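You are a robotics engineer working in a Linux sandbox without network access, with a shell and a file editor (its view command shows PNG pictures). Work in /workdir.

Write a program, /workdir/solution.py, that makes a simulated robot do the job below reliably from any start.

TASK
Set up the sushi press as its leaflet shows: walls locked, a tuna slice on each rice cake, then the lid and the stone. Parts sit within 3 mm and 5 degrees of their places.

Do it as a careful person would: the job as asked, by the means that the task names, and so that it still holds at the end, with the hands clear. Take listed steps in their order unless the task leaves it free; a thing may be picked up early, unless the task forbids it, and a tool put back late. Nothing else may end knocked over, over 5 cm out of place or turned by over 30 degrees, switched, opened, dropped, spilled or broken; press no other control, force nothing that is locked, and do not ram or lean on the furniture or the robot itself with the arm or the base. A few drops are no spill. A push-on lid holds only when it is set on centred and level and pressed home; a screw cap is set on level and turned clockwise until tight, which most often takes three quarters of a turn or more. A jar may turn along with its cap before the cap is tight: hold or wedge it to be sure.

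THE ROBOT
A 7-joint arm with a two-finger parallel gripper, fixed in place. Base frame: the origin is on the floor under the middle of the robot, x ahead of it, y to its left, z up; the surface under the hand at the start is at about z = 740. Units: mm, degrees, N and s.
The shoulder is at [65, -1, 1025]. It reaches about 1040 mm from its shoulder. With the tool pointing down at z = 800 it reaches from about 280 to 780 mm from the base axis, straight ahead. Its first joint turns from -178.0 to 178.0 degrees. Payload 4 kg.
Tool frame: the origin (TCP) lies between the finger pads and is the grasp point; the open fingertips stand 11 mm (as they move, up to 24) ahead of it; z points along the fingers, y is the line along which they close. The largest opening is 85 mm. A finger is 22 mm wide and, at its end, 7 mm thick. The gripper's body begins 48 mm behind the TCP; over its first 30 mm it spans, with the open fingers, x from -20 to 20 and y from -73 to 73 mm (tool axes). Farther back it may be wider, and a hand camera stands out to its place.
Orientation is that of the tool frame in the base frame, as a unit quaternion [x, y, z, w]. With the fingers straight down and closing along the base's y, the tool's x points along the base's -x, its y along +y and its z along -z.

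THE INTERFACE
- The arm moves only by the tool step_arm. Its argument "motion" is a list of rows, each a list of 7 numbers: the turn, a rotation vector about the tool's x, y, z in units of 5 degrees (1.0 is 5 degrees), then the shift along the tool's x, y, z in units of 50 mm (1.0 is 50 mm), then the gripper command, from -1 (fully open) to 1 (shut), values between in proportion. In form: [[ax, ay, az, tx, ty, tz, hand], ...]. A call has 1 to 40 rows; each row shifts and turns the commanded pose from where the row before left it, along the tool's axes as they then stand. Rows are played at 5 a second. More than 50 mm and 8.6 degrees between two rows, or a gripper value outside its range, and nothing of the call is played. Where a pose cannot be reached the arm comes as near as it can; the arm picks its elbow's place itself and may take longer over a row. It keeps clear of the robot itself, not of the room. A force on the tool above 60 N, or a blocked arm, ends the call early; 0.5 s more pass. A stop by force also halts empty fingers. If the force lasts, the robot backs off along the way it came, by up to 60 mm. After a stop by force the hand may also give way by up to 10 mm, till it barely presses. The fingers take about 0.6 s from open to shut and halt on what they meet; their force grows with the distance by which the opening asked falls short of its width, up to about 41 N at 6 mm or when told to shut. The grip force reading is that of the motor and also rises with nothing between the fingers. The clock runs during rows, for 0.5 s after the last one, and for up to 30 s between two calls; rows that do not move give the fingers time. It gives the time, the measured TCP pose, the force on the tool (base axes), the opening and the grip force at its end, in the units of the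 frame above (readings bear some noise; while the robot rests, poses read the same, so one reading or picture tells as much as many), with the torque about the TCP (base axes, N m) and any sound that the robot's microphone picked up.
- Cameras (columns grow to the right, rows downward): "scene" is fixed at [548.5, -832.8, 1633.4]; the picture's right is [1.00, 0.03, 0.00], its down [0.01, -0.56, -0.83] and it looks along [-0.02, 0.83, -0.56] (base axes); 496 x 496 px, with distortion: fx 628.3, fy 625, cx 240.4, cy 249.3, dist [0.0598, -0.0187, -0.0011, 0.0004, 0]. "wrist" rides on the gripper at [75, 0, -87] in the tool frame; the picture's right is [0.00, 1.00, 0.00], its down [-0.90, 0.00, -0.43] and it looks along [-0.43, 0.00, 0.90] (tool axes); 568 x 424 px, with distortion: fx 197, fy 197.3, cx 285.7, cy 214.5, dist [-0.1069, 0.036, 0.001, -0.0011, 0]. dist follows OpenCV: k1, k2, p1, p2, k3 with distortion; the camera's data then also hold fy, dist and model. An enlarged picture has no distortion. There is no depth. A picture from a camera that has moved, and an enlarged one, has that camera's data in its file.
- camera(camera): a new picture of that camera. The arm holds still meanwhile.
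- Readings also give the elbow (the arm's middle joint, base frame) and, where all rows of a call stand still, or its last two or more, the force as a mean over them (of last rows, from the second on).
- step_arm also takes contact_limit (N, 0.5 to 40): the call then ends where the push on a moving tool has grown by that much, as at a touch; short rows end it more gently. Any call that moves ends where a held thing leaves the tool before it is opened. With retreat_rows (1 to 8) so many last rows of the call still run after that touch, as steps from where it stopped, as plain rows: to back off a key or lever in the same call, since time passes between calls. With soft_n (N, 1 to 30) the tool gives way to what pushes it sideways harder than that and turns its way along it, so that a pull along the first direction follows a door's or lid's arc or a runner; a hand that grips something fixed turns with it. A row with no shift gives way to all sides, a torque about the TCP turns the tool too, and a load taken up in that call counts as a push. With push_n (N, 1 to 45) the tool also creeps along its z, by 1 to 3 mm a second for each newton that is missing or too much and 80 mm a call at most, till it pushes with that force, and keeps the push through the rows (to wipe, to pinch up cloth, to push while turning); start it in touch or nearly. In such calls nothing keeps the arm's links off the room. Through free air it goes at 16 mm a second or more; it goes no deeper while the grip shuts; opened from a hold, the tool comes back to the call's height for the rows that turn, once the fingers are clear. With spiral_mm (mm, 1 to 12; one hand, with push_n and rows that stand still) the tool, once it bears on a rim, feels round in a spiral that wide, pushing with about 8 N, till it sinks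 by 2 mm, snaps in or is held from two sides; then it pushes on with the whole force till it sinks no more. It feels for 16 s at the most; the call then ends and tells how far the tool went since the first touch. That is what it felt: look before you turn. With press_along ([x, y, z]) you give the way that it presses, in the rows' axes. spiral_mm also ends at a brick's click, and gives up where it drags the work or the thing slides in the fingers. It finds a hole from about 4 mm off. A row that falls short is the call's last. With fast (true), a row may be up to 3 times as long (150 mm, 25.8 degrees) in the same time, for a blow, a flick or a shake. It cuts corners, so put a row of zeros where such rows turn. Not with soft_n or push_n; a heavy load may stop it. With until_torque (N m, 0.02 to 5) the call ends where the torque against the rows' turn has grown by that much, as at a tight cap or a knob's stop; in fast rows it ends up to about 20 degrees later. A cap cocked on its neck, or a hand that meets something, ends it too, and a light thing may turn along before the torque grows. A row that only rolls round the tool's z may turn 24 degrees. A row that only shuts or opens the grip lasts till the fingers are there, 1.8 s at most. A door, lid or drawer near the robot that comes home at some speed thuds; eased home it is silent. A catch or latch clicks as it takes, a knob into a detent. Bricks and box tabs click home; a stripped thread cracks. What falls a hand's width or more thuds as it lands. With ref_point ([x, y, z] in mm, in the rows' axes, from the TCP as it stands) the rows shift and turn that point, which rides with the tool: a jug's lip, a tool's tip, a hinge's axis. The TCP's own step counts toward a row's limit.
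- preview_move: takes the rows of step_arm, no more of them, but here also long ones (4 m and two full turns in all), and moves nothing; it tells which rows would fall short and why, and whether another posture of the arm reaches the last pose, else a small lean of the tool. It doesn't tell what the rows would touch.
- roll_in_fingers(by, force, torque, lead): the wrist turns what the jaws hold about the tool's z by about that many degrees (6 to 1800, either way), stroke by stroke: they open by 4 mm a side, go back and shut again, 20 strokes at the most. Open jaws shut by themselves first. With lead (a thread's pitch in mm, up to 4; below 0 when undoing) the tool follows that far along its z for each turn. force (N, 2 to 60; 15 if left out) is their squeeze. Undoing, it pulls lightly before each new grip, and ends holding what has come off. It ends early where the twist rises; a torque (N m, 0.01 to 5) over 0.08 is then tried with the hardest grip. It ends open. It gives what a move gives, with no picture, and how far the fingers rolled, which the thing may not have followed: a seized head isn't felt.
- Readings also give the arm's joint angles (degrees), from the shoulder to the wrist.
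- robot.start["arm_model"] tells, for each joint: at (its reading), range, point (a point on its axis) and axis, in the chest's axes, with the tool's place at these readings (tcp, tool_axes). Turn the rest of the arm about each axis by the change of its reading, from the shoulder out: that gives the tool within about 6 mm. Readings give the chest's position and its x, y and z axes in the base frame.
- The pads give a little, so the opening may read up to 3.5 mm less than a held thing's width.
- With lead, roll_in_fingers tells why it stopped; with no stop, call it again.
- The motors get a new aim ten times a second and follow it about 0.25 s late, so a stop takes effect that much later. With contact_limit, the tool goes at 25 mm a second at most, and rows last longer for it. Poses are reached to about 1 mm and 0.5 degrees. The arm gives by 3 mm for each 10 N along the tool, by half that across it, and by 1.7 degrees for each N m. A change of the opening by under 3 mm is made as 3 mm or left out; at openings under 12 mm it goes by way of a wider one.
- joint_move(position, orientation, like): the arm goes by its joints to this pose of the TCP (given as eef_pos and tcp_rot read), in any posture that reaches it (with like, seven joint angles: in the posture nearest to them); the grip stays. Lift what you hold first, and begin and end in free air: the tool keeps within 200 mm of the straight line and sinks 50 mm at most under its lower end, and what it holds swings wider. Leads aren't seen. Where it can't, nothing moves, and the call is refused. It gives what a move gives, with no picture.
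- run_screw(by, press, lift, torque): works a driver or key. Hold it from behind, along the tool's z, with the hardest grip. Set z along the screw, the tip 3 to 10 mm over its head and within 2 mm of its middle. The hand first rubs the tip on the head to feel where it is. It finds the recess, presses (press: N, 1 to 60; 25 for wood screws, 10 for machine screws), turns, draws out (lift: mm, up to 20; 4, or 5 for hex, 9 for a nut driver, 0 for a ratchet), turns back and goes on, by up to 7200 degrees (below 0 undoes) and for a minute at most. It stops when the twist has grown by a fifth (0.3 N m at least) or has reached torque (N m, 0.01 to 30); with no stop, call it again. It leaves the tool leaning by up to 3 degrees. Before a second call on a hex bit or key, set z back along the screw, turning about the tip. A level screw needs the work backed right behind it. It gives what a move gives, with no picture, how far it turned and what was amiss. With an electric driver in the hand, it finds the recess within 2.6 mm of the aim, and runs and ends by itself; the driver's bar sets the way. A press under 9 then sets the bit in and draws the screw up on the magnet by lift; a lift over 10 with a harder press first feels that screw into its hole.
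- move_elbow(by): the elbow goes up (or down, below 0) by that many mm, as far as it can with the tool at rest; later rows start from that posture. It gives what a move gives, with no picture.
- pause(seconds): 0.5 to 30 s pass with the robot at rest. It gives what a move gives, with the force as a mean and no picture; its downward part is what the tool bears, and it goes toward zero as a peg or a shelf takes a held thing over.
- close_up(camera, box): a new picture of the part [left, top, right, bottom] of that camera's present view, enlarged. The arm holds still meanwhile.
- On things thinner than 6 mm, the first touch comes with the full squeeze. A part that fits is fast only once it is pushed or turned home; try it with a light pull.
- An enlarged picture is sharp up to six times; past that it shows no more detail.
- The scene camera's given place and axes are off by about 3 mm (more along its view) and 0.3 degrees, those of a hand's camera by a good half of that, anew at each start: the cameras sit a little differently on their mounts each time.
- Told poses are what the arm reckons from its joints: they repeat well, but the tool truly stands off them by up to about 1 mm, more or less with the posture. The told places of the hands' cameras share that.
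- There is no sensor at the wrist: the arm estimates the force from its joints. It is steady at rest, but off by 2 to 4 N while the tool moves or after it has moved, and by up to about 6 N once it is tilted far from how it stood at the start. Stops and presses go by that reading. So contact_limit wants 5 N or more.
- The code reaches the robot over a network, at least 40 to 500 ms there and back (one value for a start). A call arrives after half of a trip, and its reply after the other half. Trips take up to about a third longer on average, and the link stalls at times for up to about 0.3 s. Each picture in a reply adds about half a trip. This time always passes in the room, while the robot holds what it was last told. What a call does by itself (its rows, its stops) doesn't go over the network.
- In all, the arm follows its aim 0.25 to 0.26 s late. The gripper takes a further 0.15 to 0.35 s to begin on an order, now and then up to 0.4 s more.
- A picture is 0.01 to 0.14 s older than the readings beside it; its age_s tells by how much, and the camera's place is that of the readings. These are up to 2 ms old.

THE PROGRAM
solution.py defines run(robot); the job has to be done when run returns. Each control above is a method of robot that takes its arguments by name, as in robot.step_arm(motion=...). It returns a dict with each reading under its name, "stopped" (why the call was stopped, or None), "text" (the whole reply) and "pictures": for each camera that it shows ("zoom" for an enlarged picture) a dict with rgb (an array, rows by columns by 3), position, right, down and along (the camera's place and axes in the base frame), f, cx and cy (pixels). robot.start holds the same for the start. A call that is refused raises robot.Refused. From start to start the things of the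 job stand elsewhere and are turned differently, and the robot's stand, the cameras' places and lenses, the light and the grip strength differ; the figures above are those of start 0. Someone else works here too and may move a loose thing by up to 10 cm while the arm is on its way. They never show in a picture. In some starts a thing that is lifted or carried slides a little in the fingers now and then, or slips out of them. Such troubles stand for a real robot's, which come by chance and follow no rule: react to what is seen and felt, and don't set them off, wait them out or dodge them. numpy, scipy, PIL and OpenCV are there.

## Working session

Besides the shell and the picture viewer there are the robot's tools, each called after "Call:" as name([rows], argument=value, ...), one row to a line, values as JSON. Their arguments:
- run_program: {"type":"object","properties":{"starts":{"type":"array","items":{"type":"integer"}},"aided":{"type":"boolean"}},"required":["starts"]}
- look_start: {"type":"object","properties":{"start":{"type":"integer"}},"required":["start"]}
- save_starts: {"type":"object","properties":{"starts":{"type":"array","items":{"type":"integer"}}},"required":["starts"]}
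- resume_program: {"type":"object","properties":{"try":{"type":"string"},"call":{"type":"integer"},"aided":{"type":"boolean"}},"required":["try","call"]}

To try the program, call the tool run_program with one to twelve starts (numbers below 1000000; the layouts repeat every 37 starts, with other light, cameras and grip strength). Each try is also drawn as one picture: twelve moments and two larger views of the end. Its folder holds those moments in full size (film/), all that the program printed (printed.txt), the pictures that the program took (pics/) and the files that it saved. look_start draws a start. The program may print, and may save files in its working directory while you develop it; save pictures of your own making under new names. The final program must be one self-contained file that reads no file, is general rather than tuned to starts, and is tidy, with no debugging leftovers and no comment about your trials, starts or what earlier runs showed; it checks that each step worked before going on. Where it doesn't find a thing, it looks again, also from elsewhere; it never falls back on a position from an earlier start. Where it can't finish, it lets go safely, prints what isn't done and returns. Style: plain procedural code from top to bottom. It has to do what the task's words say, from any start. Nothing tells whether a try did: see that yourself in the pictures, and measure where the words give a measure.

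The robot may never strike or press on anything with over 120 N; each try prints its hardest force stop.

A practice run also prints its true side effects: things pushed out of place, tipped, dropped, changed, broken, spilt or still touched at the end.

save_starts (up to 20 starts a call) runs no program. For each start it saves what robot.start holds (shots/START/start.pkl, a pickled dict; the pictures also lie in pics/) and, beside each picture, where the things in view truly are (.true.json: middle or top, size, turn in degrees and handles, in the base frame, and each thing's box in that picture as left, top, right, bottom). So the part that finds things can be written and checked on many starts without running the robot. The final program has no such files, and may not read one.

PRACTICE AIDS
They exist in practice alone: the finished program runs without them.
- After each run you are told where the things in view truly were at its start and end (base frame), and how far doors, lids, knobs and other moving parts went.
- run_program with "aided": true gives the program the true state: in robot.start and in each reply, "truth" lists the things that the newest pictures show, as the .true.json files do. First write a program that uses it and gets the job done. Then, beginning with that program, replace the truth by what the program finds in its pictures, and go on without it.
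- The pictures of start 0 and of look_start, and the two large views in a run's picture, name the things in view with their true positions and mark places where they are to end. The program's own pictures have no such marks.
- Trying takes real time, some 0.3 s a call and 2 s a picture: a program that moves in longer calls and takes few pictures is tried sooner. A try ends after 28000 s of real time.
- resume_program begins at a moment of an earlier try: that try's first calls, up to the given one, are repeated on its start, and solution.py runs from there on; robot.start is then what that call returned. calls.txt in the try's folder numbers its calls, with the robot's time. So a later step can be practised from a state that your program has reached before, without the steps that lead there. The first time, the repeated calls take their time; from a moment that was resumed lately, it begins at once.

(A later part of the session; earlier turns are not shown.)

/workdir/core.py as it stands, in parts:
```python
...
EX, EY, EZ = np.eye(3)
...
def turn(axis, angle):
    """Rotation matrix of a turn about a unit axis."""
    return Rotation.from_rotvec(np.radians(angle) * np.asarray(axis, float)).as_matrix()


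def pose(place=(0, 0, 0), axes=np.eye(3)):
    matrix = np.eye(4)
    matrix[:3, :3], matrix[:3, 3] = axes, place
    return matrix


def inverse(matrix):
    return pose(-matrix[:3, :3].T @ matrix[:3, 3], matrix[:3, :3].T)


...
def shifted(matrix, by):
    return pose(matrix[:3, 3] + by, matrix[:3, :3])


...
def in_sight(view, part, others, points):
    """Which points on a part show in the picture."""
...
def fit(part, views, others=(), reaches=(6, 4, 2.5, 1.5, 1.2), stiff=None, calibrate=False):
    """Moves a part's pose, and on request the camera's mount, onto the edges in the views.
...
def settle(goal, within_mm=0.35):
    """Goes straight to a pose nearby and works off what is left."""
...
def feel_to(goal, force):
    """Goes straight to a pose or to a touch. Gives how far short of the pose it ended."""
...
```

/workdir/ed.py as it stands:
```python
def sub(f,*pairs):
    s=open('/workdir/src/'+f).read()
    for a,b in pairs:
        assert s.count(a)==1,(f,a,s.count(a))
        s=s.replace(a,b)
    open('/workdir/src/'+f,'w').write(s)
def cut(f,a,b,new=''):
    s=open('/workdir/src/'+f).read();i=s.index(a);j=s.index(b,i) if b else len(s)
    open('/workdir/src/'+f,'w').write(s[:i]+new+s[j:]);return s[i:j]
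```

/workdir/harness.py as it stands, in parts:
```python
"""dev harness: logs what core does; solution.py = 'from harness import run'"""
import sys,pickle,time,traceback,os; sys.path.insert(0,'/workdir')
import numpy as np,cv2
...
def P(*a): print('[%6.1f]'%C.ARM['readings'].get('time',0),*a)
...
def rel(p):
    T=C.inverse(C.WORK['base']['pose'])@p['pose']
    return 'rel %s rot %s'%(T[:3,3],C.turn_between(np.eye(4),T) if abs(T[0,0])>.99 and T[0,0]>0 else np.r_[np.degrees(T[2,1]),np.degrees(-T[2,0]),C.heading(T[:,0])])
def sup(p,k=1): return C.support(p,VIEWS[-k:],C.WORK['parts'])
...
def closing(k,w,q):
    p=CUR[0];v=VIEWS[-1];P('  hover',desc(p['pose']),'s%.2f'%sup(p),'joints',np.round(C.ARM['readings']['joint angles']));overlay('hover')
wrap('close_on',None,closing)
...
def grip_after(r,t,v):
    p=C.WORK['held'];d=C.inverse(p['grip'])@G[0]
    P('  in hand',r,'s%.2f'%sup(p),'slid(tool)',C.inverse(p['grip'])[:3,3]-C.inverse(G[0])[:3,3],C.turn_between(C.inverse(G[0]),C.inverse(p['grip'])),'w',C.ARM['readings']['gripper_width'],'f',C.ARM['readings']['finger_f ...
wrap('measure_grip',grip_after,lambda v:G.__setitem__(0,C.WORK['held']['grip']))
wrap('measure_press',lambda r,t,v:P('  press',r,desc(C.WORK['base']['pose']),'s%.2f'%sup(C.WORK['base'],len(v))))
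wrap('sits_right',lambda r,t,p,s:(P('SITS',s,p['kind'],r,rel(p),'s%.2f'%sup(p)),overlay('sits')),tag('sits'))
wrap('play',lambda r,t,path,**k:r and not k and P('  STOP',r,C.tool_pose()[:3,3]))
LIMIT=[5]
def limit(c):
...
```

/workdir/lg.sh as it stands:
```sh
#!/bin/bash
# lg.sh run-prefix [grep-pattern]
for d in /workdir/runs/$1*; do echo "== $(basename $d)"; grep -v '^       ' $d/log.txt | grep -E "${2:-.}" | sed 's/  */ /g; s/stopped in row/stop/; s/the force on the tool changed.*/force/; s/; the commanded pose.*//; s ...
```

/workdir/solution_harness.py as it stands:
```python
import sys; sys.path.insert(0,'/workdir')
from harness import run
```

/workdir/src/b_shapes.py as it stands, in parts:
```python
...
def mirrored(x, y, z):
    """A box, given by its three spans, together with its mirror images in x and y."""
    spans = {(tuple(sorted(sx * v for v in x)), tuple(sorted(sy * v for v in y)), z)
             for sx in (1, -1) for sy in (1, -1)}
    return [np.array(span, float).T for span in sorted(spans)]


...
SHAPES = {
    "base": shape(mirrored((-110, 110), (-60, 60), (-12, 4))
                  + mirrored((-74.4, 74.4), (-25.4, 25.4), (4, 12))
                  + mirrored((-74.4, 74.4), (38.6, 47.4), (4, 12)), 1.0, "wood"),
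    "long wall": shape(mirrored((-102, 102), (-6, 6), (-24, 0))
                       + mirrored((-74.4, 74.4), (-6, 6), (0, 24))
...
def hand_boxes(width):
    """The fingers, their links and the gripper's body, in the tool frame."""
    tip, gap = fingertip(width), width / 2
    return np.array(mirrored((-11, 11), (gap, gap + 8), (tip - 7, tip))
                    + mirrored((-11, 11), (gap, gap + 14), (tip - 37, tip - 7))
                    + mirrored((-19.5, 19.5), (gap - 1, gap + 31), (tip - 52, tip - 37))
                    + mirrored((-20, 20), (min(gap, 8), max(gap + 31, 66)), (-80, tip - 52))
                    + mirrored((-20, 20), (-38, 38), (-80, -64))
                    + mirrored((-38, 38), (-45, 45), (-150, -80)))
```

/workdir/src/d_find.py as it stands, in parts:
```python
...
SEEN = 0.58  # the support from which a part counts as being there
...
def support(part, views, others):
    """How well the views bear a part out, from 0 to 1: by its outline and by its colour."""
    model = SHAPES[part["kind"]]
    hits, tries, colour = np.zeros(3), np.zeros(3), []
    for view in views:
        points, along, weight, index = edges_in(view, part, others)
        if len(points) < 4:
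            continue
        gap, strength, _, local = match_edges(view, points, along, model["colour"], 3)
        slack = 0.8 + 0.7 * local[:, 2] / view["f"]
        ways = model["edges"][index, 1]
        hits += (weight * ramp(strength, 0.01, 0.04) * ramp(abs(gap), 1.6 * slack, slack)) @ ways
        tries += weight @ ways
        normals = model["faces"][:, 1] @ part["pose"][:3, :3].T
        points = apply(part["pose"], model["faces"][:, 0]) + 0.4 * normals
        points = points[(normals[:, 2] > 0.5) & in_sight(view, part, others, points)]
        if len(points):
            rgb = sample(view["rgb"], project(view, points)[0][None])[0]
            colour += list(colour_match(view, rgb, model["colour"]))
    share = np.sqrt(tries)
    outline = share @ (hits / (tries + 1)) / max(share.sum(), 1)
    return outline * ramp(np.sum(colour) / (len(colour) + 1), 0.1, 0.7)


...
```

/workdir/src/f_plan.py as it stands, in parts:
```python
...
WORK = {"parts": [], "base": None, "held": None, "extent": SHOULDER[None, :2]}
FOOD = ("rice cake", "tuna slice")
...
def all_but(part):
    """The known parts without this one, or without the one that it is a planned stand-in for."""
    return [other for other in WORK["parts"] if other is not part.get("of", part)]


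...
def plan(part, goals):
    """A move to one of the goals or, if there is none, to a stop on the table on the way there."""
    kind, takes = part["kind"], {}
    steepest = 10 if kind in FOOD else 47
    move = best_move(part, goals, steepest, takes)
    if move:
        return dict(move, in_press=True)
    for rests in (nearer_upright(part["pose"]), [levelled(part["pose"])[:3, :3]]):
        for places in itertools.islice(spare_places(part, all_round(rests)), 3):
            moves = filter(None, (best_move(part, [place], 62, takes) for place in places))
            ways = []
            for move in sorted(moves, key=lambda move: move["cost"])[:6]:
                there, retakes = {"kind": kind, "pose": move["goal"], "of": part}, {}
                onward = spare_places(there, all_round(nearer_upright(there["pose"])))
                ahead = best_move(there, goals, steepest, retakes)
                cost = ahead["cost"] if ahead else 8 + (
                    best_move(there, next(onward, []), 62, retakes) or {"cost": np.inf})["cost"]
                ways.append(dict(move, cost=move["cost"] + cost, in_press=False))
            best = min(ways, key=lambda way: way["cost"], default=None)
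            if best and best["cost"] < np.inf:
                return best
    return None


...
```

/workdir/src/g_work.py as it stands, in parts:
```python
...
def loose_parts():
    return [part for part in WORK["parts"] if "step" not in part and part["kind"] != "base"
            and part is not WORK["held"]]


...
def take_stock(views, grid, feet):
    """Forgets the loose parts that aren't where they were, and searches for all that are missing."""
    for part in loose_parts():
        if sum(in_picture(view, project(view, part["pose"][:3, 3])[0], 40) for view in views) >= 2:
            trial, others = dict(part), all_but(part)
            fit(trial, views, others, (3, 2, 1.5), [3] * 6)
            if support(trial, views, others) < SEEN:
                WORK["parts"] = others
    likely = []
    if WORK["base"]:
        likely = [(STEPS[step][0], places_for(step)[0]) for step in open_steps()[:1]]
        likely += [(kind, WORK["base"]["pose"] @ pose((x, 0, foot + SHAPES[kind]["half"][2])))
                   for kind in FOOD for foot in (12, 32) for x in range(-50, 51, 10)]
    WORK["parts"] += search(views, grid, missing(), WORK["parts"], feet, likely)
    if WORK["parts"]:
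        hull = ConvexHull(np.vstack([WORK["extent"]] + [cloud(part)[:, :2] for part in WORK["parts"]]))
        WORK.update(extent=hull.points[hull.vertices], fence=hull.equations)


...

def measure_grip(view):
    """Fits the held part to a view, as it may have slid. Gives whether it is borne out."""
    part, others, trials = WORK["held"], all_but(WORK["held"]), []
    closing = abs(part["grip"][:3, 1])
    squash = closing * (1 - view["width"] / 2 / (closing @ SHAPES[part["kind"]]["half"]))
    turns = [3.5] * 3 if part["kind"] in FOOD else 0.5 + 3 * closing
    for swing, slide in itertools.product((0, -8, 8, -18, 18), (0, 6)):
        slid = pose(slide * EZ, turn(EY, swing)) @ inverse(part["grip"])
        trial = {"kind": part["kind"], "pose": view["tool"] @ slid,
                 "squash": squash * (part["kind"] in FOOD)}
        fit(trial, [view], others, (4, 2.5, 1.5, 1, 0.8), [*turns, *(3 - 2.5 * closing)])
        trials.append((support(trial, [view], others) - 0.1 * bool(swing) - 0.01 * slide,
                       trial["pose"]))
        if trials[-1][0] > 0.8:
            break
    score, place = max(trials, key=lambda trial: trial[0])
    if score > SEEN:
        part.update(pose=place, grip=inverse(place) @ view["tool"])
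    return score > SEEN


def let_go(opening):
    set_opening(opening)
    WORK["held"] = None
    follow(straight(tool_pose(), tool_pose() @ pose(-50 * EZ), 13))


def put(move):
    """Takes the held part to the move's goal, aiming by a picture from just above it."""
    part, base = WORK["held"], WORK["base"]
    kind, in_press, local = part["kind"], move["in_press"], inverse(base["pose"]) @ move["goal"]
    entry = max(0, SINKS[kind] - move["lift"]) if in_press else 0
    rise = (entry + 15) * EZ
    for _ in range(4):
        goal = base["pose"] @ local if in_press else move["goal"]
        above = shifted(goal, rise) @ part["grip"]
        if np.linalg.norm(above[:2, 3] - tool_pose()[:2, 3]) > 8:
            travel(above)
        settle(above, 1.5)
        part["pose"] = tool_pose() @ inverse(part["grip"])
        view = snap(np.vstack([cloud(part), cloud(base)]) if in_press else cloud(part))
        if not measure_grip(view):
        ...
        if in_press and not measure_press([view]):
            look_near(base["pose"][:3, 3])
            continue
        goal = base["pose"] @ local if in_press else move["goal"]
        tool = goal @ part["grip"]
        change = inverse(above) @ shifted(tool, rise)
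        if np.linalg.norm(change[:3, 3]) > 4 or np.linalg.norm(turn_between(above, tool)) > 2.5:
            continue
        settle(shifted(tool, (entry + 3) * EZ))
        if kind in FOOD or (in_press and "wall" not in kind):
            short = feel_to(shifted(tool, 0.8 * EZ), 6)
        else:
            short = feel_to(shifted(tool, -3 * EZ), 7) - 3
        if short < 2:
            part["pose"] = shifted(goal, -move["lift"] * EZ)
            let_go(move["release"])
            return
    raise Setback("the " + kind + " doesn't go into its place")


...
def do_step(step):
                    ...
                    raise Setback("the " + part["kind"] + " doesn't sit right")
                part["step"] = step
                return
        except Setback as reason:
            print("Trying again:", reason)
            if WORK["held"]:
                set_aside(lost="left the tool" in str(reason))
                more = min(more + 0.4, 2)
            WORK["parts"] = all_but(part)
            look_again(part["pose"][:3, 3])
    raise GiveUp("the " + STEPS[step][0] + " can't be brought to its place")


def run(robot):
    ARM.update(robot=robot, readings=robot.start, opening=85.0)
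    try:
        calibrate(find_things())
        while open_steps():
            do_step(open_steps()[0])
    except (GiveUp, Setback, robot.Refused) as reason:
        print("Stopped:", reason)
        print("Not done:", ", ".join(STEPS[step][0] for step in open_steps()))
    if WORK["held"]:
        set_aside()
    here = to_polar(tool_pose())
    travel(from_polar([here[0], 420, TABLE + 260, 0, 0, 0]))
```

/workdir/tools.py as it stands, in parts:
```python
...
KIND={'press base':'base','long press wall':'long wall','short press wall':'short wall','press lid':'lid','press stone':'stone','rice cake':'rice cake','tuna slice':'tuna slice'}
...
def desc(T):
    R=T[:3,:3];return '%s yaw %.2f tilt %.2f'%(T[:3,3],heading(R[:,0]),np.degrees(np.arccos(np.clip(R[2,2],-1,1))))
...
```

```bash
cd /workdir && cat > /tmp/e1.py <<'E'
import sys; sys.path.insert(0,'/workdir')
from ed import *
sub('b_shapes.py',('mirrored((-20, 20), (-38, 38), (-80, -64))','mirrored((-20, 20), (-38, 38), (-80, -55))'))
sub('d_find.py',('''        points = points[(normals[:, 2] > 0.5) & in_sight(view, part, others, points)]
''','''        seen, on_top = in_sight(view, part, others, points), normals[:, 2] > 0.5
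        points = points[seen & on_top if (seen & on_top).sum() > 3 else seen]
'''))
sub('f_plan.py',('steepest = 10 if kind in FOOD else 47','steepest = 10 if kind in FOOD else 16 if "wall" in kind else 47'))
cut('g_work.py','def measure_grip(view):','def let_go','''def measure_grip(view):
    """Fits the held part to a view, as it may have slid. Gives whether it is borne out."""
    part, others, trials = WORK["held"], all_but(WORK["held"]), []
    closing = abs(part["grip"][:3, 1])
    squash = closing * (1 - view["width"] / 2 / (closing @ SHAPES[part["kind"]]["half"]))
    turns = [3.5] * 3 if part["kind"] in FOOD else 0.5 + 3 * closing
    for swing in (0, -8, 8, -18, 18):
        for slide in (0, 4, 8, 12):
            slid = pose(slide * EZ, turn(EY, swing)) @ inverse(part["grip"])
            trial = {"kind": part["kind"], "pose": view["tool"] @ slid,
                     "squash": squash * (part["kind"] in FOOD)}
            fit(trial, [view], others, (4, 2.5, 1.5, 1, 0.8), [*turns, *(3 - 2.5 * closing)])
            trials.append((support(trial, [view], others) - 0.1 * bool(swing) - 0.004 * slide,
                           trial["pose"]))
        score, place = max(trials, key=lambda trial: trial[0])
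        if score > 0.8:
            break
    if score > SEEN:
        part.update(pose=place, grip=inverse(place) @ view["tool"])
    return score > SEEN


''')
sub('g_work.py',('''    rise = (entry + 15) * EZ
''','''    rise, last = (entry + 15) * EZ, np.inf
'''),('''        settle(shifted(tool, (entry + 3) * EZ))
        if kind in FOOD or (in_press and "wall" not in kind):
            short = feel_to(shifted(tool, 0.8 * EZ), 6)
        else:
            short = feel_to(shifted(tool, -3 * EZ), 7) - 3
        if short < 2:
''','''        gently = kind in FOOD or (in_press and "wall" not in kind)
        settle(shifted(tool, (entry + (3 if gently else 8)) * EZ))
        depth = -0.8 if gently else 14
        short = feel_to(shifted(tool, -depth * EZ), 6 if gently else 7) - max(depth, 0)
        # A wall's height in the fingers is hard to see: two like touches are taken for the floor.
        if short < 2 or (short < 14 and not gently and (abs(short - last) < 2 or not in_press)):
'''),('''            let_go(move["release"])
            return
''','''            let_go(move["release"])
            return
        last = short
'''))
sub('g_work.py',('''            WORK["parts"] = all_but(part)
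            look_again''','''            part["doubted"] = True
            look_again'''),
('''    for part in loose_parts():
        if sum(in_picture''','''    WORK["parts"] = [part for part in WORK["parts"] if "doubted" not in part]
    for part in loose_parts():
        if sum(in_picture'''))
E
python3 /tmp/e1.py && ./build.sh && python3 - <<'E'
s=open('/workdir/harness.py').read()
s=s.replace("def run(robot):\n    t=time.time()","""TRUTH=[None]
def truths(kind):
    from tools import KIND
    T=TRUTH[0] or []
    if isinstance(T,dict): T=T['things']
    return [(t['centre'],t['yaw'],t['tilt']) for t in T if KIND.get(t['name'])==kind]
def near(p):
    T=truths(p['kind'])
    if not T: return ''
    c,y,t=min(T,key=lambda t:np.linalg.norm(np.array(t[0])-p['pose'][:3,3]))
    return 'TRUE-fit %s yaw %g tilt %g'%((np.array(c)-p['pose'][:3,3]).round(1),y,t)
class Spy:
    def __init__(s,r): s.r=r
    def __getattr__(s,n):
        f=getattr(s.r,n)
        if n!='close_up': return f
        def g(**k):
            r=f(**k);TRUTH[0]=r.get('truth');return r
        return g
def run(robot):
    robot=Spy(robot)
    t=time.time()""")
s=s.replace("P('  in hand',r,'s%.2f'%sup(p),","P('  in hand',r,'s%.2f'%sup(p),near(p),").replace("P('  hover',desc(p['pose']),'s%.2f'%sup(p),","P('  hover',desc(p['pose']),'s%.2f'%sup(p),near(p),").replace("r,rel(p),'s%.2f'%sup(p))","r,rel(p),'s%.2f'%sup(p),near(p))").replace("LIMIT=[5]","LIMIT=[14]")
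open('/workdir/harness.py','w').write(s)
E
cp solution_harness.py solution.py
```

```text
(no output)
```

Call:
run_program(starts=[0,22], aided=true)

```text
start 0: the program ran to its end; ended at 542 s after 373 calls; force stops 0; side effects: none; picture: runs/022_start0/film.png
truly, at the start (base frame, mm): press base middle [359.0, 315.0, 752.0], turned -129.0 degrees; long press wall middle [259.0, 648.0, 772.0], turned -45.0 degrees; short press wall middle [150.0, 608.0, 770.0], turned 128.0 degrees; long press wall middle [270.0, 541.0, 772.0], turned -46.0 degrees; short press wall middle [433.0, 511.0, 746.0], turned 114.0 degrees; rice cake middle [491.0, 114.0, 754.0], turned -41.0 degrees; tuna slice middle [551.0, 62.0, 749.0], turned -41.0 degrees; rice cake middle [538.0, 168.0, 754.0], turned -41.0 degrees; tuna slice middle [598.0, 116.0, 749.0], turned -41.0 degrees; rice cake middle [585.0, 223.0, 754.0], turned -41.0 degrees; tuna slice middle [645.0, 171.0, 749.0], turned -41.0 degrees; press lid middle [91.0, 522.0, 765.0], turned -30.0 degrees; press stone middle [219.0, 358.0, 770.0], turned 100.0 degrees; draining board middle [231.0, 503.0, 747.0], turned -46.0 degrees; grinder nut middle [13.0, 734.0, 893.0], turned -45.0 degrees; grinder head middle [13.0, 734.0, 865.0], turned -45.0 degrees
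truly, at the end (base frame, mm): press base middle [359.0, 316.0, 752.0], turned -129.0 degrees; long press wall middle [384.0, 296.0, 780.0], turned -128.0 degrees; short press wall middle [409.0, 379.0, 780.0], turned 141.0 degrees; long press wall middle [333.0, 335.0, 780.0], turned -128.0 degrees; short press wall middle [308.0, 252.0, 780.0], turned 142.0 degrees; press lid middle [359.0, 315.0, 812.0], turned -129.0 degrees; press stone middle [359.0, 317.0, 833.0], turned 51.0 degrees; draining board middle [231.0, 503.0, 747.0], turned -46.0 degrees; sushi plate middle [568.0, 142.0, 744.0], turned -41.0 degrees
[317] Trying again: the rice cake doesn't show in the fingers

start 22: the program ran to its end; ended at 753 s after 443 calls; force stops 0; side effects: none; picture: runs/022_start22/film.png
truly, at the start (base frame, mm): press base middle [517.0, 373.0, 752.0], turned -58.0 degrees; long press wall middle [351.0, 675.0, 746.0], turned 149.0 degrees; short press wall middle [202.0, 556.0, 772.0], turned 135.0 degrees; long press wall middle [330.0, 549.0, 772.0], turned -45.0 degrees; short press wall middle [341.0, 475.0, 772.0], turned -45.0 degrees; rice cake middle [583.0, 132.0, 754.0], turned -41.0 degrees; tuna slice middle [644.0, 79.0, 749.0], turned -41.0 degrees; rice cake middle [630.0, 186.0, 754.0], turned -41.0 degrees; tuna slice middle [691.0, 134.0, 749.0], turned -41.0 degrees; rice cake middle [678.0, 241.0, 754.0], turned -41.0 degrees; tuna slice middle [738.0, 188.0, 749.0], turned -41.0 degrees; press lid middle [138.0, 480.0, 765.0], turned 56.0 degrees; press stone middle [239.0, 377.0, 770.0], turned -74.0 degrees; draining board middle [292.0, 510.0, 747.0], turned -45.0 degrees
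truly, at the end (base frame, mm): press base middle [517.0, 373.0, 752.0], turned -58.0 degrees; long press wall middle [545.0, 390.0, 780.0], turned 122.0 degrees; short press wall middle [561.0, 305.0, 780.0], turned 32.0 degrees; long press wall middle [491.0, 356.0, 780.0], turned -58.0 degrees; short press wall middle [474.0, 442.0, 780.0], turned -148.0 degrees; press lid middle [517.0, 374.0, 812.0], turned -58.0 degrees; press stone middle [517.0, 374.0, 833.0], turned -58.0 degrees; draining board middle [292.0, 510.0, 747.0], turned -45.0 degrees; sushi plate middle [661.0, 160.0, 744.0], turned -41.0 degrees
[381] Trying again: stopped in row 12: the held thing left the tool; the commanded pose is now t
[406] Trying again: the rice cake isn't where it was
[424] Trying again: the rice cake isn't where it was
[443] Trying again: the rice cake isn't where it was
[477] Trying again: the rice cake doesn't show in the fingers
```

```bash
cd /workdir; ./lg.sh 022_start22 'plan|in hand|feel|Trying|SITS|inspect|hover|end;|look_near|STOP' 190 | cut -c1-175
```

```text
== 022_start22
[ 80.7] inspect long wall True [330.35 548.88 773.2 ] yaw 135.17 tilt 0.01 s0.96
[ 80.7] plan True cpu 0.6 cost 2.7 width 12 open 30 release 24 lift 0.0 grip [-0. 0. 26.5] from [ 64. 612. 800. 0. 0. 71.] to [ 40. 558. 807. 0. 0. 83.]
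[ 93.9] feel short -0.68 side [ 0.05 -0.01 0.68] F [-1.8, 0.7, 3.9] 
[ 93.9] hover [330.44 549.29 773.18] yaw 135.13 tilt 0.02 s0.93 TRUE-fit [-0.4 -0.3 -1.2] yaw -45 tilt 0 
[ 100.6] in hand True s0.93 TRUE-fit [ 0.2 0.2 -2.9] yaw -58 tilt 0 slid(tool) [-0.56 0.17 0.18] [ 0.07 -0.38 0.1 ] w 12.0 f 34.3 
[ 108.1] feel short 17.12 side [ -0.33 -0.12 -17.12] F [-0.6, 1.7, 0.9] stop 6: force
[ 109.4] in hand True s0.91 TRUE-fit [-0.7 0.4 -3.5] yaw -57 tilt 0 slid(tool) [-0.37 -0.07 0.68] [-0.01 -0.59 -0.08] w 12.0 f 33.9 
[ 116.9] feel short 16.47 side [ -0.47 0.1 -16.46] F [-1.6, 1.6, 2.5] stop 6: force
[ 120.2] SITS 0 long wall True rel [ 0.41 31.72 27.99] rot [ 0.14 0.01 -0.04] s0.96 TRUE-fit [ 0. -0.4 0. ] yaw -58 tilt 0
[ 126.4] inspect long wall True [350.99 675.47 747.24] yaw 148.58 tilt 90.00 s0.83
[ 126.4] plan False cpu 1.3 cost 33.9 width 48 open 66 release 60 lift 0.0 grip [-34.78 19.26 0. ] from [ 64. 731. 767. 37. -4. -95.] to [ 43. 412. 877. -50. -15. -73.]
[ 142.8] feel short 0.78 side [-0.62 0.5 -0.39] F [-0.7, 1.5, 1.5] 
[ 142.8] hover [351.74 674.55 747.01] yaw 148.52 tilt 90.00 s0.97 TRUE-fit [-0.7 0.5 -1. ] yaw 149 tilt 90 
[ 153.7] in hand True s0.95 TRUE-fit [ 0.6 0.3 -0.4] yaw -39 tilt 90 slid(tool) [0.14 0.45 0.11] [-0.06 0.66 0.09] w 48.1 f 34.2 
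[ 160.7] feel short 14.98 side [ -0.6 0.97 -14.96] F [-0.1, 0.1, 1.0] stop 4: force
[ 172.6] inspect long wall True [375.74 272.56 843.31] yaw 127.46 tilt 89.99 s0.98
[ 172.6] plan False cpu 0.2 cost 13.7 width 12 open 30 release 24 lift 0.0 grip [-7.1 0. 27.1] from [ 42. 443. 850. -13. 43. 16.] to [ 42. 416. 791. -43. -14. -72.]
[ 185.9] feel short 0.32 side [ 0.28 -0.2 -0.44] F [-2.3, 3.0, 3.7] 
[ 185.9] hover [376.05 273.1 843.26] yaw 151.23 tilt 90.00 s0.95 TRUE-fit [-0. -0.1 -1.3] yaw 148 tilt 90 
[ 195.6] in hand True s0.93 TRUE-fit [ 0.9 -0.1 -0.1] yaw -30 tilt 1 slid(tool) [0.28 0.11 0.26] [-0.02 -0.32 0.08] w 12.0 f 33.8 
[ 202.6] feel short 14.68 side [ -0.24 -0.22 -14.7 ] F [0.5, 0.2, 0.8] stop 4: force
[ 213.1] inspect long wall True [376.66 273.61 764.91] yaw -29.97 tilt 0.01 s0.98
[ 213.1] plan True cpu 0.0 cost 2.7 width 12 open 30 release 24 lift 0.0 grip [-0. 0. 26.5] from [ 41. 418. 791. 0. -0. -71.] to [ 39. 622. 807. -0. -0. 84.]
[ 224.5] feel short -0.09 side [-0. -0.03 0.09] F [-0.8, 0.4, 2.7] 
[ 224.5] hover [376.3 273.48 764.89] yaw -30.00 tilt 0.01 s0.96 TRUE-fit [ 0.7 0.5 -0.9] yaw -30 tilt 0 
[ 234.8] in hand True s0.86 TRUE-fit [ 0.3 0.3 -0.1] yaw 122 tilt 0 slid(tool) [-0.37 -0.12 0.09] [-0.06 0.01 -0.04] w 12.0 f 34.0 
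[ 242.4] feel short 14.68 side [ -0.25 -0.02 -14.7 ] F [-0.6, 1.8, 2.7] stop 6: force
[ 246.1] SITS 1 long wall True rel [ -0.06 -32.22 28.1 ] rot [ 0.07 -0.02 -0.03] s0.96 TRUE-fit [ 0.2 -0.5 -0.1] yaw 122 tilt 0
[ 252.8] inspect short wall True [341.07 474.41 772.91] yaw 135.22 tilt 0.00 s0.93
[ 252.8] plan True cpu 0.4 cost 2.5 width 12 open 30 release 24 lift 0.0 grip [-0. 0. 26.5] from [ 59. 551. 799. 0. 0. 76.] to [ 47. 605. 807. -0. 0. -14.]
[ 262.6] feel short -1.01 side [-0.02 -0.21 1.01] F [-0.1, 1.4, 1.4] 
[ 262.6] hover [341.18 474.98 772.91] yaw 135.16 tilt 0.01 s0.95 TRUE-fit [-0.2 0. -0.9] yaw -45 tilt 0 
[ 271.1] in hand True s0.89 TRUE-fit [-0.2 0.3 -1.1] yaw -148 tilt 0 slid(tool) [-0.38 0.1 -0.33] [ 0.05 -0.23 0.05] w 12.0 f 33.3 
[ 280.3] feel short 15.03 side [ 0.02 -0.6 -15.02] F [-1.7, 0.0, 1.4] stop 14: force
[ 283.6] SITS 2 short wall True rel [81.47 0.2 28.11] rot [ 0.17 0.1 -89.83] s0.93 TRUE-fit [ 0.1 0.1 -0.3] yaw -148 tilt 0
[ 289.9] inspect short wall True [201.53 555.6 773.12] yaw 134.60 tilt 0.00 s0.97
[ 289.9] plan True cpu 0.0 cost 2.4 width 12 open 30 release 24 lift 0.0 grip [-0. 0. 26.5] from [ 76. 573. 800. 0. -0. 59.] to [ 31. 586. 807. -0. 0. 1.]
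[ 298.9] feel short 0.08 side [-0.97 -0.26 -0.1 ] F [-2.0, 0.9, 1.8] 
[ 298.9] hover [202.03 555.64 773.1 ] yaw 134.54 tilt 0.01 s0.95 TRUE-fit [-0. 0.4 -1.1] yaw 135 tilt 0 
[ 308.5] in hand True s0.89 TRUE-fit [ 0.1 0.1 -1.2] yaw 32 tilt 1 slid(tool) [0.22 0.18 0.32] [0.04 0.09 0.13] w 12.0 f 32.9 
[ 317.7] feel short 14.73 side [ -0.12 0.45 -14.73] F [-1.4, 1.4, 2.6] stop 14: force
[ 321.0] SITS 3 short wall True rel [-81.22 0.77 28.18] rot [ 0.14 0.09 -90.03] s0.94 TRUE-fit [ 0.5 0.5 -0.3] yaw 32 tilt 0
[ 326.0] inspect rice cake True [677.55 240.52 755.57] yaw 49.00 tilt 0.00 s0.95
[ 326.0] plan True cpu 0.1 cost 6.0 width 47 open 65 release 59 lift 0.0 grip [ 0. 0. 24.18] from [ 21. 663. 780. -0. -0. -62.] to [ 39. 591. 798. 0. 0. -7.]
[ 335.7] feel short -0.31 side [0.89 0.6 0.31] F [-0.4, 1.0, 1.0] 
[ 335.7] hover [677.19 240.59 755.53] yaw 49.07 tilt 0.00 s0.89 TRUE-fit [ 0.8 0.4 -1.5] yaw -41 tilt 0 
[ 346.5] in hand True s0.64 TRUE-fit [ 0.6 -0.3 -0.7] yaw 33 tilt 1 slid(tool) [0.47 0. 0.72] [0.06 0.31 0.01] w 44.8 f 1.2 
[ 354.6] feel short -0.00 side [-0.15 -0.06 0. ] F [-0.1, 1.2, 1.5] 
[ 357.9] SITS 4 rice cake True rel [-0.52 -0.75 22.24] rot [ 0.01 -0.02 -0.2 ] s0.90 TRUE-fit [ 0.7 0. -0.2] yaw 32 tilt 0
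[ 363.4] inspect rice cake True [630.36 186.16 755.53] yaw 49.17 tilt 0.00 s0.94
[ 363.4] plan True cpu 1.1 cost 7.4 width 47 open 65 release 59 lift 28.8 grip [-0. 0. 24.18] from [ 18. 600. 780. -0. -0. 31.] to [ 44. 598. 827. 0. -0. -11.]
[ 371.5] feel short 0.04 side [-0.42 0.45 -0.04] F [0.6, 0.4, 2.9] 
[ 371.5] hover [630.68 185.95 755.48] yaw 49.10 tilt 0.00 s0.92 TRUE-fit [-0.7 0. -1.5] yaw -41 tilt 0 
[ 380.9] STOP stop 12: the held thing left the tool
Trying again: stop 12: the held thing left the tool
[ 380.9] in hand False s0.17 TRUE-fit [ 13.7 -25.9 -57.6] yaw 32 tilt 0 slid(tool) [0. 0. 0.] [0. 0. 0.] w 44.5 f 0.1 
[ 395.5] look_near [505.34 398.91 831.58] cpu 2
[ 402.4] inspect rice cake True [538.73 345.78 806.69] yaw 118.34 tilt 0.00 s0.63
[ 402.4] plan True cpu 0.8 cost 7.4 width 47 open 65 release 59 lift 28.8 grip [ 0. 0. 24.18] from [ 36. 591. 831. 0. 0. -7.] to [ 44. 598. 827. 0. 0. -12.]
Trying again: the rice cake isn't where it was
[ 417.1] look_near [538.88 345.61 806.68] cpu 2
[ 424.1] inspect rice cake False [541.24 349.17 804.78] yaw 34.84 tilt 0.07 s0.38
Trying again: the rice cake isn't where it was
[ 435.3] look_near [541.24 349.17 804.78] cpu 2
[ 442.6] inspect rice cake False [544.33 329.12 798.84] yaw 120.78 tilt 10.02 s0.53
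Trying again: the rice cake isn't where it was
[ 453.2] look_near [544.33 329.12 798.84] cpu 2
[ 459.9] inspect rice cake True [540.56 349.16 800.9 ] yaw 31.63 tilt 18.50 s0.65
[ 459.9] plan True cpu 0.8 cost 14.9 width 47 open 52 release 59 lift 28.8 grip [ 3.35 0. 25.43] from [ 36. 591. 826. 12. -7. -2.] to [ 44. 602. 828. 2. 7. -11.]
[ 468.0] feel short -0.54 side [1.27 0.2 0.57] F [-0.6, 1.0, 0.7] 
[ 468.0] hover [541.12 349.23 800.94] yaw 31.85 tilt 18.53 s0.60 TRUE-fit [-2.1 -3.2 4.1] yaw -56 tilt 44 
[ 476.6] in hand False s0.26 TRUE-fit [-0.7 -0.7 3.8] yaw -57 tilt 24 slid(tool) [0. 0. 0.] [0. 0. 0.] w 43.1 f 2.1 
Trying again: the rice cake doesn't show in the fingers
[ 476.6] in hand False s0.18 TRUE-fit [-0.7 -0.7 3.8] yaw -57 tilt 24 slid(tool) [0. 0. 0.] [0. 0. 0.] w 43.1 f 2.1 
[ 483.4] feel short 0.16 side [-0.34 -0.21 -0.17] F [-0.9, 1.5, 1.7] 
[ 497.5] look_near [378.62 271.36 751.17] cpu 2
[ 504.1] inspect rice cake True [379.02 271.49 751.05] yaw 32.59 tilt 0.00 s0.96
[ 504.1] plan True cpu 1.0 cost 7.4 width 47 open 65 release 59 lift 28.8 grip [-0. 0. 24.18] from [ 40. 419. 775. -0. -0. -8.] to [ 44. 598. 827. 0. 0. -12.]
[ 512.6] feel short -0.10 side [0.13 0.35 0.1 ] F [-1.0, 1.6, 0.2] 
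[ 512.6] hover [379.03 270.95 751.02] yaw 32.65 tilt 0.00 s0.92 TRUE-fit [-0. 1. -1.] yaw -57 tilt 0 
[ 522.0] in hand True s0.62 TRUE-fit [1. 0.3 0.8] yaw -57 tilt 1 slid(tool) [-1.14 -0.02 0.71] [ 0.02 -7.74 -0.16] w 42.8 f 2.5 
[ 524.3] in hand True s0.69 TRUE-fit [1.4 1.3 2.9] yaw -58 tilt 8 slid(tool) [-0.71 0.01 3.45] [ 0.09 -0.08 0.01] w 42.8 f 2.5 
[ 531.4] feel short -0.40 side [0.66 0.79 0.35] F [-2.1, 0.6, 0.2] 
[ 534.7] SITS 5 rice cake True rel [49.22 -0.99 22.13] rot [ 0.02 -0.01 -89.78] s0.93 TRUE-fit [ 0.4 -0.2 -0.1] yaw -57 tilt 0
[ 540.6] inspect rice cake True [583.04 131.66 755.01] yaw 49.16 tilt 0.00 s0.94
[ 540.6] plan True cpu 1.2 cost 7.4 width 47 open 65 release 59 lift 28.9 grip [-0. 0. 24.18] from [ 14. 539. 779. -0. -0. 35.] to [ 34. 586. 827. 0. -0. -2.]
[ 549.0] feel short 0.44 side [ 0.08 0.14 -0.44] F [0.3, 0.4, 0.5] 
[ 549.0] hover [583.18 131.34 754.99] yaw 49.17 tilt 0.00 s0.90 TRUE-fit [-0.2 0.7 -1. ] yaw -41 tilt 0 
[ 558.6] in hand True s0.80 TRUE-fit [-0.1 0.3 -1.4] yaw -57 tilt 0 slid(tool) [0.32 0.05 0.17] [0.16 0.16 0.25] w 44.8 f 1.2 
[ 565.5] feel short -0.16 side [0.32 0.22 0.18] F [-0.4, 1.1, -0.3] 
[ 568.8] SITS 6 rice cake True rel [-50.11 -0.09 22.33] rot [ -0.01 0.02 -89.82] s0.79 TRUE-fit [-0.4 0.1 -0.3] yaw -57 tilt 0
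[ 574.2] inspect tuna slice True [737.97 188.16 750.76] yaw 49.06 tilt 0.00 s0.97
[ 574.2] plan True cpu 0.1 cost 5.9 width 46 open 64 release 58 lift 0.0 grip [ 0. 0. 19.84] from [ 16. 704. 771. 0. 0. -56.] to [ 39. 590. 809. 0. 0. -7.]
[ 586.5] feel short -0.02 side [ 0.42 -1.12 0.02] F [-1.5, 0.5, 1.3] 
[ 586.5] hover [737.92 187.89 750.78] yaw 49.11 tilt 0.00 s0.94 TRUE-fit [ 0.1 0.1 -1.8] yaw -41 tilt 0 
[ 595.7] in hand True s0.94 TRUE-fit [-0.3 -0.5 -1.2] yaw 32 tilt 0 slid(tool) [-0.02 0.05 -0.02] [0.09 0.18 0.04] w 45.6 f 1.6 
[ 603.2] feel short 0.38 side [ 0.24 -0.06 -0.38] F [-1.5, 2.0, 1.0] 
[ 606.5] SITS 7 tuna slice True rel [ 0.11 -0.06 37.89] rot [ 0.07 0. -0.12] s0.94 TRUE-fit [ 0.5 0.7 -0.9] yaw 32 tilt 0
[ 612.2] inspect tuna slice True [690.7 133.6 750.74] yaw 49.12 tilt 0.00 s0.97
[ 612.2] plan True cpu 0.3 cost 6.8 width 46 open 64 release 58 lift 17.8 grip [-0. 0. 19.84] from [ 12. 645. 771. 0. 0. 37.] to [ 44. 598. 827. 0. 0. -11.]
[ 623.3] feel short 0.42 side [ 0.14 -0.32 -0.42] F [-2.0, 0.7, 1.0] 
[ 623.3] hover [690.94 133.68 750.75] yaw 49.13 tilt 0.00 s0.94 TRUE-fit [ 0.1 0.3 -1.7] yaw -41 tilt 0 
[ 633.3] in hand True s0.94 TRUE-fit [-0.1 0.4 -1.1] yaw -58 tilt 0 slid(tool) [-0.14 0.14 -0.18] [ 0.12 -0.2 0.07] w 45.2 f 2.4 
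[ 639.8] feel short 1.23 side [ 0.38 -0.53 -1.43] F [-1.5, 1.7, 0.5] 
[ 643.1] SITS 8 tuna slice True rel [50.15 1.29 37.68] rot [ 0.09 0.06 -88.21] s0.94 TRUE-fit [-0.1 0.8 -0.7] yaw -55 tilt 0
[ 649.4] inspect tuna slice True [643.5 79.28 751.12] yaw 49.13 tilt 0.00 s0.97
[ 649.4] plan True cpu 0.3 cost 6.8 width 46 open 64 release 58 lift 17.9 grip [-0. 0. 19.84] from [ 8. 589. 771. -0. -0. 41.] to [ 34. 587. 827. -0. -0. -2.]
[ 661.5] feel short 0.36 side [ 0.38 -0.6 -0.35] F [-1.4, 0.9, 0.6] 
[ 661.5] hover [643.98 79.4 751.12] yaw 49.11 tilt 0.00 s0.94 TRUE-fit [ 0. -0.4 -2.1] yaw -41 tilt 0 
[ 669.9] in hand True s0.93 TRUE-fit [ 0.2 -0.3 -1.1] yaw -58 tilt 0 slid(tool) [-0.06 0.12 -0.06] [0.07 0.12 0.16] w 44.5 f 4.7 
[ 676.4] feel short -0.24 side [ 0.82 -0.23 0.12] F [0.1, 1.9, 0.6] 
[ 679.7] SITS 9 tuna slice True rel [-48.14 1.25 37.83] rot [ -0.01 0.07 -90.32] s0.94 TRUE-fit [ 0.4 -0.2 -0.8] yaw -58 tilt 0
[ 686.4] inspect lid True [137.65 480.21 766.6 ] yaw 56.17 tilt 5.79 s0.97
[ 686.4] plan True cpu 0.2 cost 2.7 width 16 open 34 release 28 lift 0.0 grip [-48. 0. 25.45] from [ 84. 441. 787. -3. -5. 63.] to [ 44. 598. 837. 0. -0. -11.]
[ 694.4] feel short -0.49 side [-0.41 -0.44 0.43] F [-2.5, -0.5, 0.5] 
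[ 694.4] hover [137.56 480.26 766.47] yaw 56.22 tilt 5.76 s0.95 TRUE-fit [ 0.4 -0.3 -1.5] yaw 56 tilt 6 
[ 703.2] in hand True s0.86 TRUE-fit [ 0.3 0.6 -1. ] yaw -57 tilt 5 slid(tool) [-1.46 -0.02 6.93] [ 0.03 -0.56 -0.09] w 16.0 f 33.7 
[ 705.2] in hand True s0.83 TRUE-fit [ 0.8 0.9 -0.5] yaw -58 tilt 5 slid(tool) [ 0.17 -0.02 0.43] [ 0.04 -0.38 -0.08] w 16.0 f 33.7 
[ 712.1] feel short 0.65 side [ 0.26 0.39 -0.67] F [0.2, -0.2, 2.0] 
[ 715.4] SITS 10 lid True rel [ 0.04 -1.51 60.42] rot [ -0.04 0.09 179.37] s0.78 TRUE-fit [ 0.5 0.5 -0.5] yaw -58 tilt 0
[ 721.2] inspect stone True [238.93 377.15 770.13] yaw 105.71 tilt 11.23 s0.94
[ 721.2] plan True cpu 0.2 cost 2.8 width 46 open 64 release 58 lift 0.0 grip [-0. 0. 22.34] from [ 65. 413. 792. -4. -11. 40.] to [ 39. 589. 856. -0. -0. 83.]
[ 729.6] feel short -1.15 side [ 0.19 -0.22 1.17] F [-1.0, 0.5, 0.4] 
[ 729.6] hover [239.25 376.18 769.96] yaw 105.69 tilt 11.24 s0.93 TRUE-fit [-0.2 0.8 0. ] yaw -74 tilt 11 
[ 737.1] in hand True s0.91 TRUE-fit [-0.7 0.3 0. ] yaw -58 tilt 1 slid(tool) [-0.4 0.14 -0.34] [ 0. -0.2 0.06] w 46.0 f 33.6 
[ 744.6] feel short 0.34 side [ 0.2 -0.11 -0.35] F [-1.7, -0.5, -3.1] 
[ 748.0] SITS 11 stone True rel [ 0.48 -0.08 81.14] rot [ 0.1 -0.12 -0.17] s0.94 TRUE-fit [ 0.1 0.3 -0.1] yaw -58 tilt 0
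[ 752.7] end; open []
[ 752.7] end; real 628 s cpu 44 s, pictures 127
```

```bash
cd /workdir && ./lg.sh 022_start0 'plan|in hand|Trying|SITS|end;|look_near|STOP|force' 150
```

```text
== 022_start0
[ 70.5] plan True cpu 0.6 cost 2.5 width 12 open 30 release 24 lift 0.0 grip [-0. 0. 26.5] from [ 69. 581. 799. 0. 0. 66.] to [ 51. 433. 806. -0. -0. 
[ 86.3] in hand True s0.82 TRUE-fit [-0.3 -0.6 -1.6] yaw -129 tilt 1 slid(tool) [-0.4 -0.19 -0.31] [-0.07 0.48 -0.2 ] w 12.1 f 41.4 
[ 92.2] feel short 15.27 side [ -0.47 0.24 -15.3 ] F [1.0, -0.6, 1.5] stop 6: force
[ 94.9] SITS 0 long wall True rel [-0.4 31.64 28.08] rot [0.04 0.2 0.09] s0.96 TRUE-fit [ 0.1 -0.6 -0.1] yaw -129 tilt 0
[ 100.3] plan True cpu 0.0 cost 2.5 width 12 open 30 release 24 lift 0.0 grip [-0. 0. 26.5] from [ 73. 679. 800. -0. -0. 62.] to [ 42. 438. 807. -0. -
[ 115.4] in hand True s0.88 TRUE-fit [0. 0.2 0.4] yaw -129 tilt 0 slid(tool) [-0.27 -0.22 2.47] [-0.08 -0.44 -0.22] w 12.1 f 40.6 
[ 121.1] feel short 13.17 side [ 0.02 -0.09 -13.17] F [0.4, 1.7, 2.8] stop 6: force
[ 123.9] SITS 1 long wall True rel [ -0.5 -31.84 28.01] rot [-0.03 0.08 0.21] s0.96 TRUE-fit [-0.1 -0.7 -0. ] yaw -129 tilt 0
[ 130.1] plan False cpu 1.4 cost 32.8 width 48 open 66 release 60 lift 0.0 grip [-14.78 19.26 0. ] from [ 53. 626. 766. 33. -18. -118.] to [ 37. 631. 
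[ 153.9] in hand True s0.91 TRUE-fit [ 0.6 1.3 -1.8] yaw 34 tilt 90 slid(tool) [ 0.01 -0.03 5.24] [0.06 3.72 0.01] w 48.1 f 40.5 
[ 155.1] in hand True s0.88 TRUE-fit [ 1.1 0.6 -2.1] yaw -114 tilt 90 slid(tool) [ 0.06 -0.1 -0.19] [ 0.05 0.16 -0.02] w 48.1 f 40.9 
[ 160.5] feel short 16.03 side [ -0.96 -0.77 -16.08] F [1.4, 0.1, 0.2] stop 4: force
[ 170.5] plan True cpu 0.0 cost 2.8 width 12 open 30 release 24 lift 0.0 grip [-0. 0. 26.5] from [ 82. 616. 798. -6. 5. 46.] to [ 47. 515. 807. 0. -0.
[ 183.9] in hand True s0.88 TRUE-fit [-0.4 0. -1.1] yaw 141 tilt 1 slid(tool) [-0.61 -0.05 0.4 ] [-0.01 0.15 -0.05] w 12.1 f 40.7 
[ 190.3] feel short 35.94 side [ 0.08 0.13 -35.94] F [0.5, -0.1, -0.5] stop 9: force
[ 191.7] in hand True s0.87 TRUE-fit [-0.2 -0.2 -0.5] yaw 141 tilt 0 slid(tool) [ 0.32 -0.09 0.15] [-0.02 0.03 -0.07] w 12.1 f 40.9 
[ 198.9] feel short 14.51 side [ -0.27 -0.65 -14.51] F [0.3, 1.1, 2.1] stop 13: force
[ 201.8] SITS 2 short wall True rel [81.24 0.81 28.08] rot [ 0.05 0.04 89.63] s0.94 TRUE-fit [ 0.1 -0.2 -0.1] yaw 141 tilt 0
[ 209.8] plan False cpu 0.2 cost 13.8 width 12 open 30 release 24 lift 0.0 grip [-13.1 0. 27.1] from [ 39. 654. 803. -44. 7. 81.] to [ 37. 637. 791. -
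[ 228.9] in hand True s0.92 TRUE-fit [ 0.4 -0.1 -0.3] yaw 30 tilt 0 slid(tool) [ 0.11 -0.12 -0.45] [ 0.01 0.23 -0.08] w 12.1 f 41.6 
[ 231.8] feel short 14.08 side [ 0.02 0.06 -14.08] F [0.6, -0.1, -0.9] stop 4: force
[ 239.2] plan True cpu 0.0 cost 2.7 width 12 open 30 release 24 lift 0.0 grip [-0. 0. 26.5] from [ 37. 650. 791. 0. 0. -7.] to [ 45. 354. 807. 0. 0. 9
[ 254.3] in hand True s0.83 TRUE-fit [ 0.3 -0.2 -0.4] yaw 141 tilt 0 slid(tool) [ 0.62 -0.06 0.03] [-0.02 0.13 -0.03] w 12.1 f 40.4 
[ 261.4] feel short 14.73 side [ -0.09 0.15 -14.73] F [-0.9, 0.9, 3.4] stop 13: force
[ 264.1] SITS 3 short wall True rel [-81.54 -1.05 28.26] rot [ 0.12 0.1 90.26] s0.92 TRUE-fit [-0.1 0.3 -0.2] yaw 142 tilt 0
[ 271.3] plan True cpu 0.1 cost 6.1 width 47 open 65 release 59 lift 0.0 grip [ 0. 0. 24.18] from [ 19. 506. 779. 0. -0. 30.] to [ 47. 435. 798. 0. -0
[ 287.6] in hand True s0.81 TRUE-fit [-0.5 0.6 -0.6] yaw -128 tilt 0 slid(tool) [-0.22 0. -0.52] [ 0.01 -0.17 -0.08] w 44.8 f 1.2 
[ 296.6] SITS 4 rice cake True rel [-0.28 -0.18 22.36] rot [ 0.01 -0.06 0.11] s0.88 TRUE-fit [ 0.1 0. -0.3] yaw -129 tilt 0
[ 301.9] plan True cpu 1.0 cost 7.3 width 47 open 65 release 59 lift 28.6 grip [ 0. 0. 24.18] from [ 23. 570. 779. 0. -0. 26.] to [ 47. 484. 827. -0. 
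[ 317.1] in hand False s0.13 TRUE-fit [-30.7 -40.3 -54.5] yaw -129 tilt 0 slid(tool) [0. 0. 0.] [0. 0. 0.] w 44.8 f 0.1 
Trying again: the rice cake doesn't show in the fingers
[ 317.1] in hand False s0.10 TRUE-fit [-30.7 -40.3 -54.5] yaw -129 tilt 0 slid(tool) [0. 0. 0.] [0. 0. 0.] w 44.8 f 0.1 
[ 334.0] look_near [578.76 392.76 750.62] cpu 2
[ 339.8] plan True cpu 1.1 cost 7.4 width 47 open 65 release 59 lift 28.6 grip [ 0. 0. 24.18] from [ 19. 530. 779. 0. -0. 34.] to [ 47. 484. 827. -0. 
[ 357.5] in hand True s0.42 TRUE-fit [ 0.1 -0.2 -0.8] yaw -38 tilt 0 slid(tool) [ 0. -0.02 -0.1 ] [-0.06 0. -0.14] w 43.2 f 2.8 
[ 365.4] SITS 5 rice cake True rel [49.32 -0.12 22.34] rot [ 0.01 -0.02 90.25] s0.93 TRUE-fit [-0.3 -0.3 -0.3] yaw -38 tilt 0
[ 369.8] plan True cpu 1.1 cost 7.4 width 47 open 65 release 59 lift 29.0 grip [ 0. 0. 24.18] from [ 15. 446. 779. 0. -0. 35.] to [ 46. 385. 827. -0. 
[ 385.5] in hand True s0.75 TRUE-fit [-0.2 -0.3 -0.8] yaw -39 tilt 0 slid(tool) [ 0.07 -0.04 0.04] [-0.07 -0.09 -0.41] w 44.5 f 1.7 
[ 393.4] SITS 6 rice cake True rel [-49.82 0.65 21.92] rot [-0.04 0.02 90.14] s0.86 TRUE-fit [0.3 0.4 0.1] yaw -39 tilt 0
[ 398.3] plan True cpu 0.1 cost 6.1 width 46 open 64 release 58 lift 0.0 grip [ 0. 0. 19.84] from [ 12. 550. 769. -0. 0. 37.] to [ 47. 435. 809. -0. 0
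[ 416.5] in hand True s0.94 TRUE-fit [ 0.2 -0. -0.6] yaw -129 tilt 0 slid(tool) [-0.12 -0.07 -0.24] [ 0.12 0.05 -0.23] w 45.2 f 1.7 
[ 424.8] SITS 7 tuna slice True rel [ 0.02 -0.51 37.34] rot [-0.05 0.01 -0.1 ] s0.94 TRUE-fit [-0.4 -0.2 -0.4] yaw -129 tilt 0
[ 429.8] plan True cpu 0.3 cost 6.8 width 46 open 64 release 58 lift 17.6 grip [-0. 0. 19.84] from [ 16. 609. 770. -0. -0. 33.] to [ 47. 484. 827. -0.
[ 446.0] in hand True s0.94 TRUE-fit [-0.7 0.2 -0. ] yaw -38 tilt 0 slid(tool) [-0.14 0.07 0.26] [ 0.11 -0.3 -0.37] w 45.5 f 1.0 
[ 453.6] SITS 8 tuna slice True rel [49.45 0.63 37.43] rot [-0.03 0.02 -0.36] s0.94 TRUE-fit [ 0.4 0.3 -0.4] yaw -39 tilt 0
[ 458.6] plan True cpu 0.3 cost 6.8 width 46 open 64 release 58 lift 18.0 grip [-0. 0. 19.84] from [ 7. 495. 771. 0. -0. 42.] to [ 46. 385. 827. -0. 0
[ 473.3] in hand True s0.94 TRUE-fit [-0.5 -0.5 -0.6] yaw -39 tilt 0 slid(tool) [ 0.23 -0. 0.52] [-0.01 0.05 -0.06] w 45.2 f 2.4 
[ 480.7] SITS 9 tuna slice True rel [-49.98 0.22 37.4 ] rot [-0.01 0.04 0.73] s0.91 TRUE-fit [-0.1 -0.1 -0.4] yaw -38 tilt 0
[ 486.7] plan True cpu 0.2 cost 2.8 width 16 open 34 release 28 lift 0.0 grip [-48. 0. 25.45] from [ 82. 504. 792. 0. -0. -22.] to [ 46. 387. 837. 0. 
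[ 503.3] in hand True s0.89 TRUE-fit [-0.2 0.3 -1.4] yaw -129 tilt 1 slid(tool) [-0.6 0.05 0.48] [ 0.02 -1.07 -0.08] w 16.0 f 40.7 
[ 510.4] SITS 10 lid True rel [-0.21 -1.13 60.01] rot [0.05 0.12 0.2 ] s0.78 TRUE-fit [ 0.2 -0.3 -0. ] yaw -128 tilt 0
[ 516.6] plan True cpu 0.2 cost 2.4 width 46 open 64 release 58 lift 0.0 grip [-0. 0. 22.34] from [ 66. 391. 794. -0. -0. 34.] to [ 47. 434. 856. 0. -
[ 532.3] in hand True s0.80 TRUE-fit [-1.1 -0.2 -0.6] yaw 52 tilt 0 slid(tool) [-0.72 -0.03 -0.24] [-0. 0.13 -0.01] w 46.1 f 41.0 
[ 540.7] SITS 11 stone True rel [ 0.47 0.18 80.69] rot [ 0.26 -0.18 -0.07] s0.94 TRUE-fit [0.5 0.7 0.3] yaw 51 tilt 0
[ 542.2] end; open []
[ 542.2] end; real 470 s cpu 35 s, pictures 99
```

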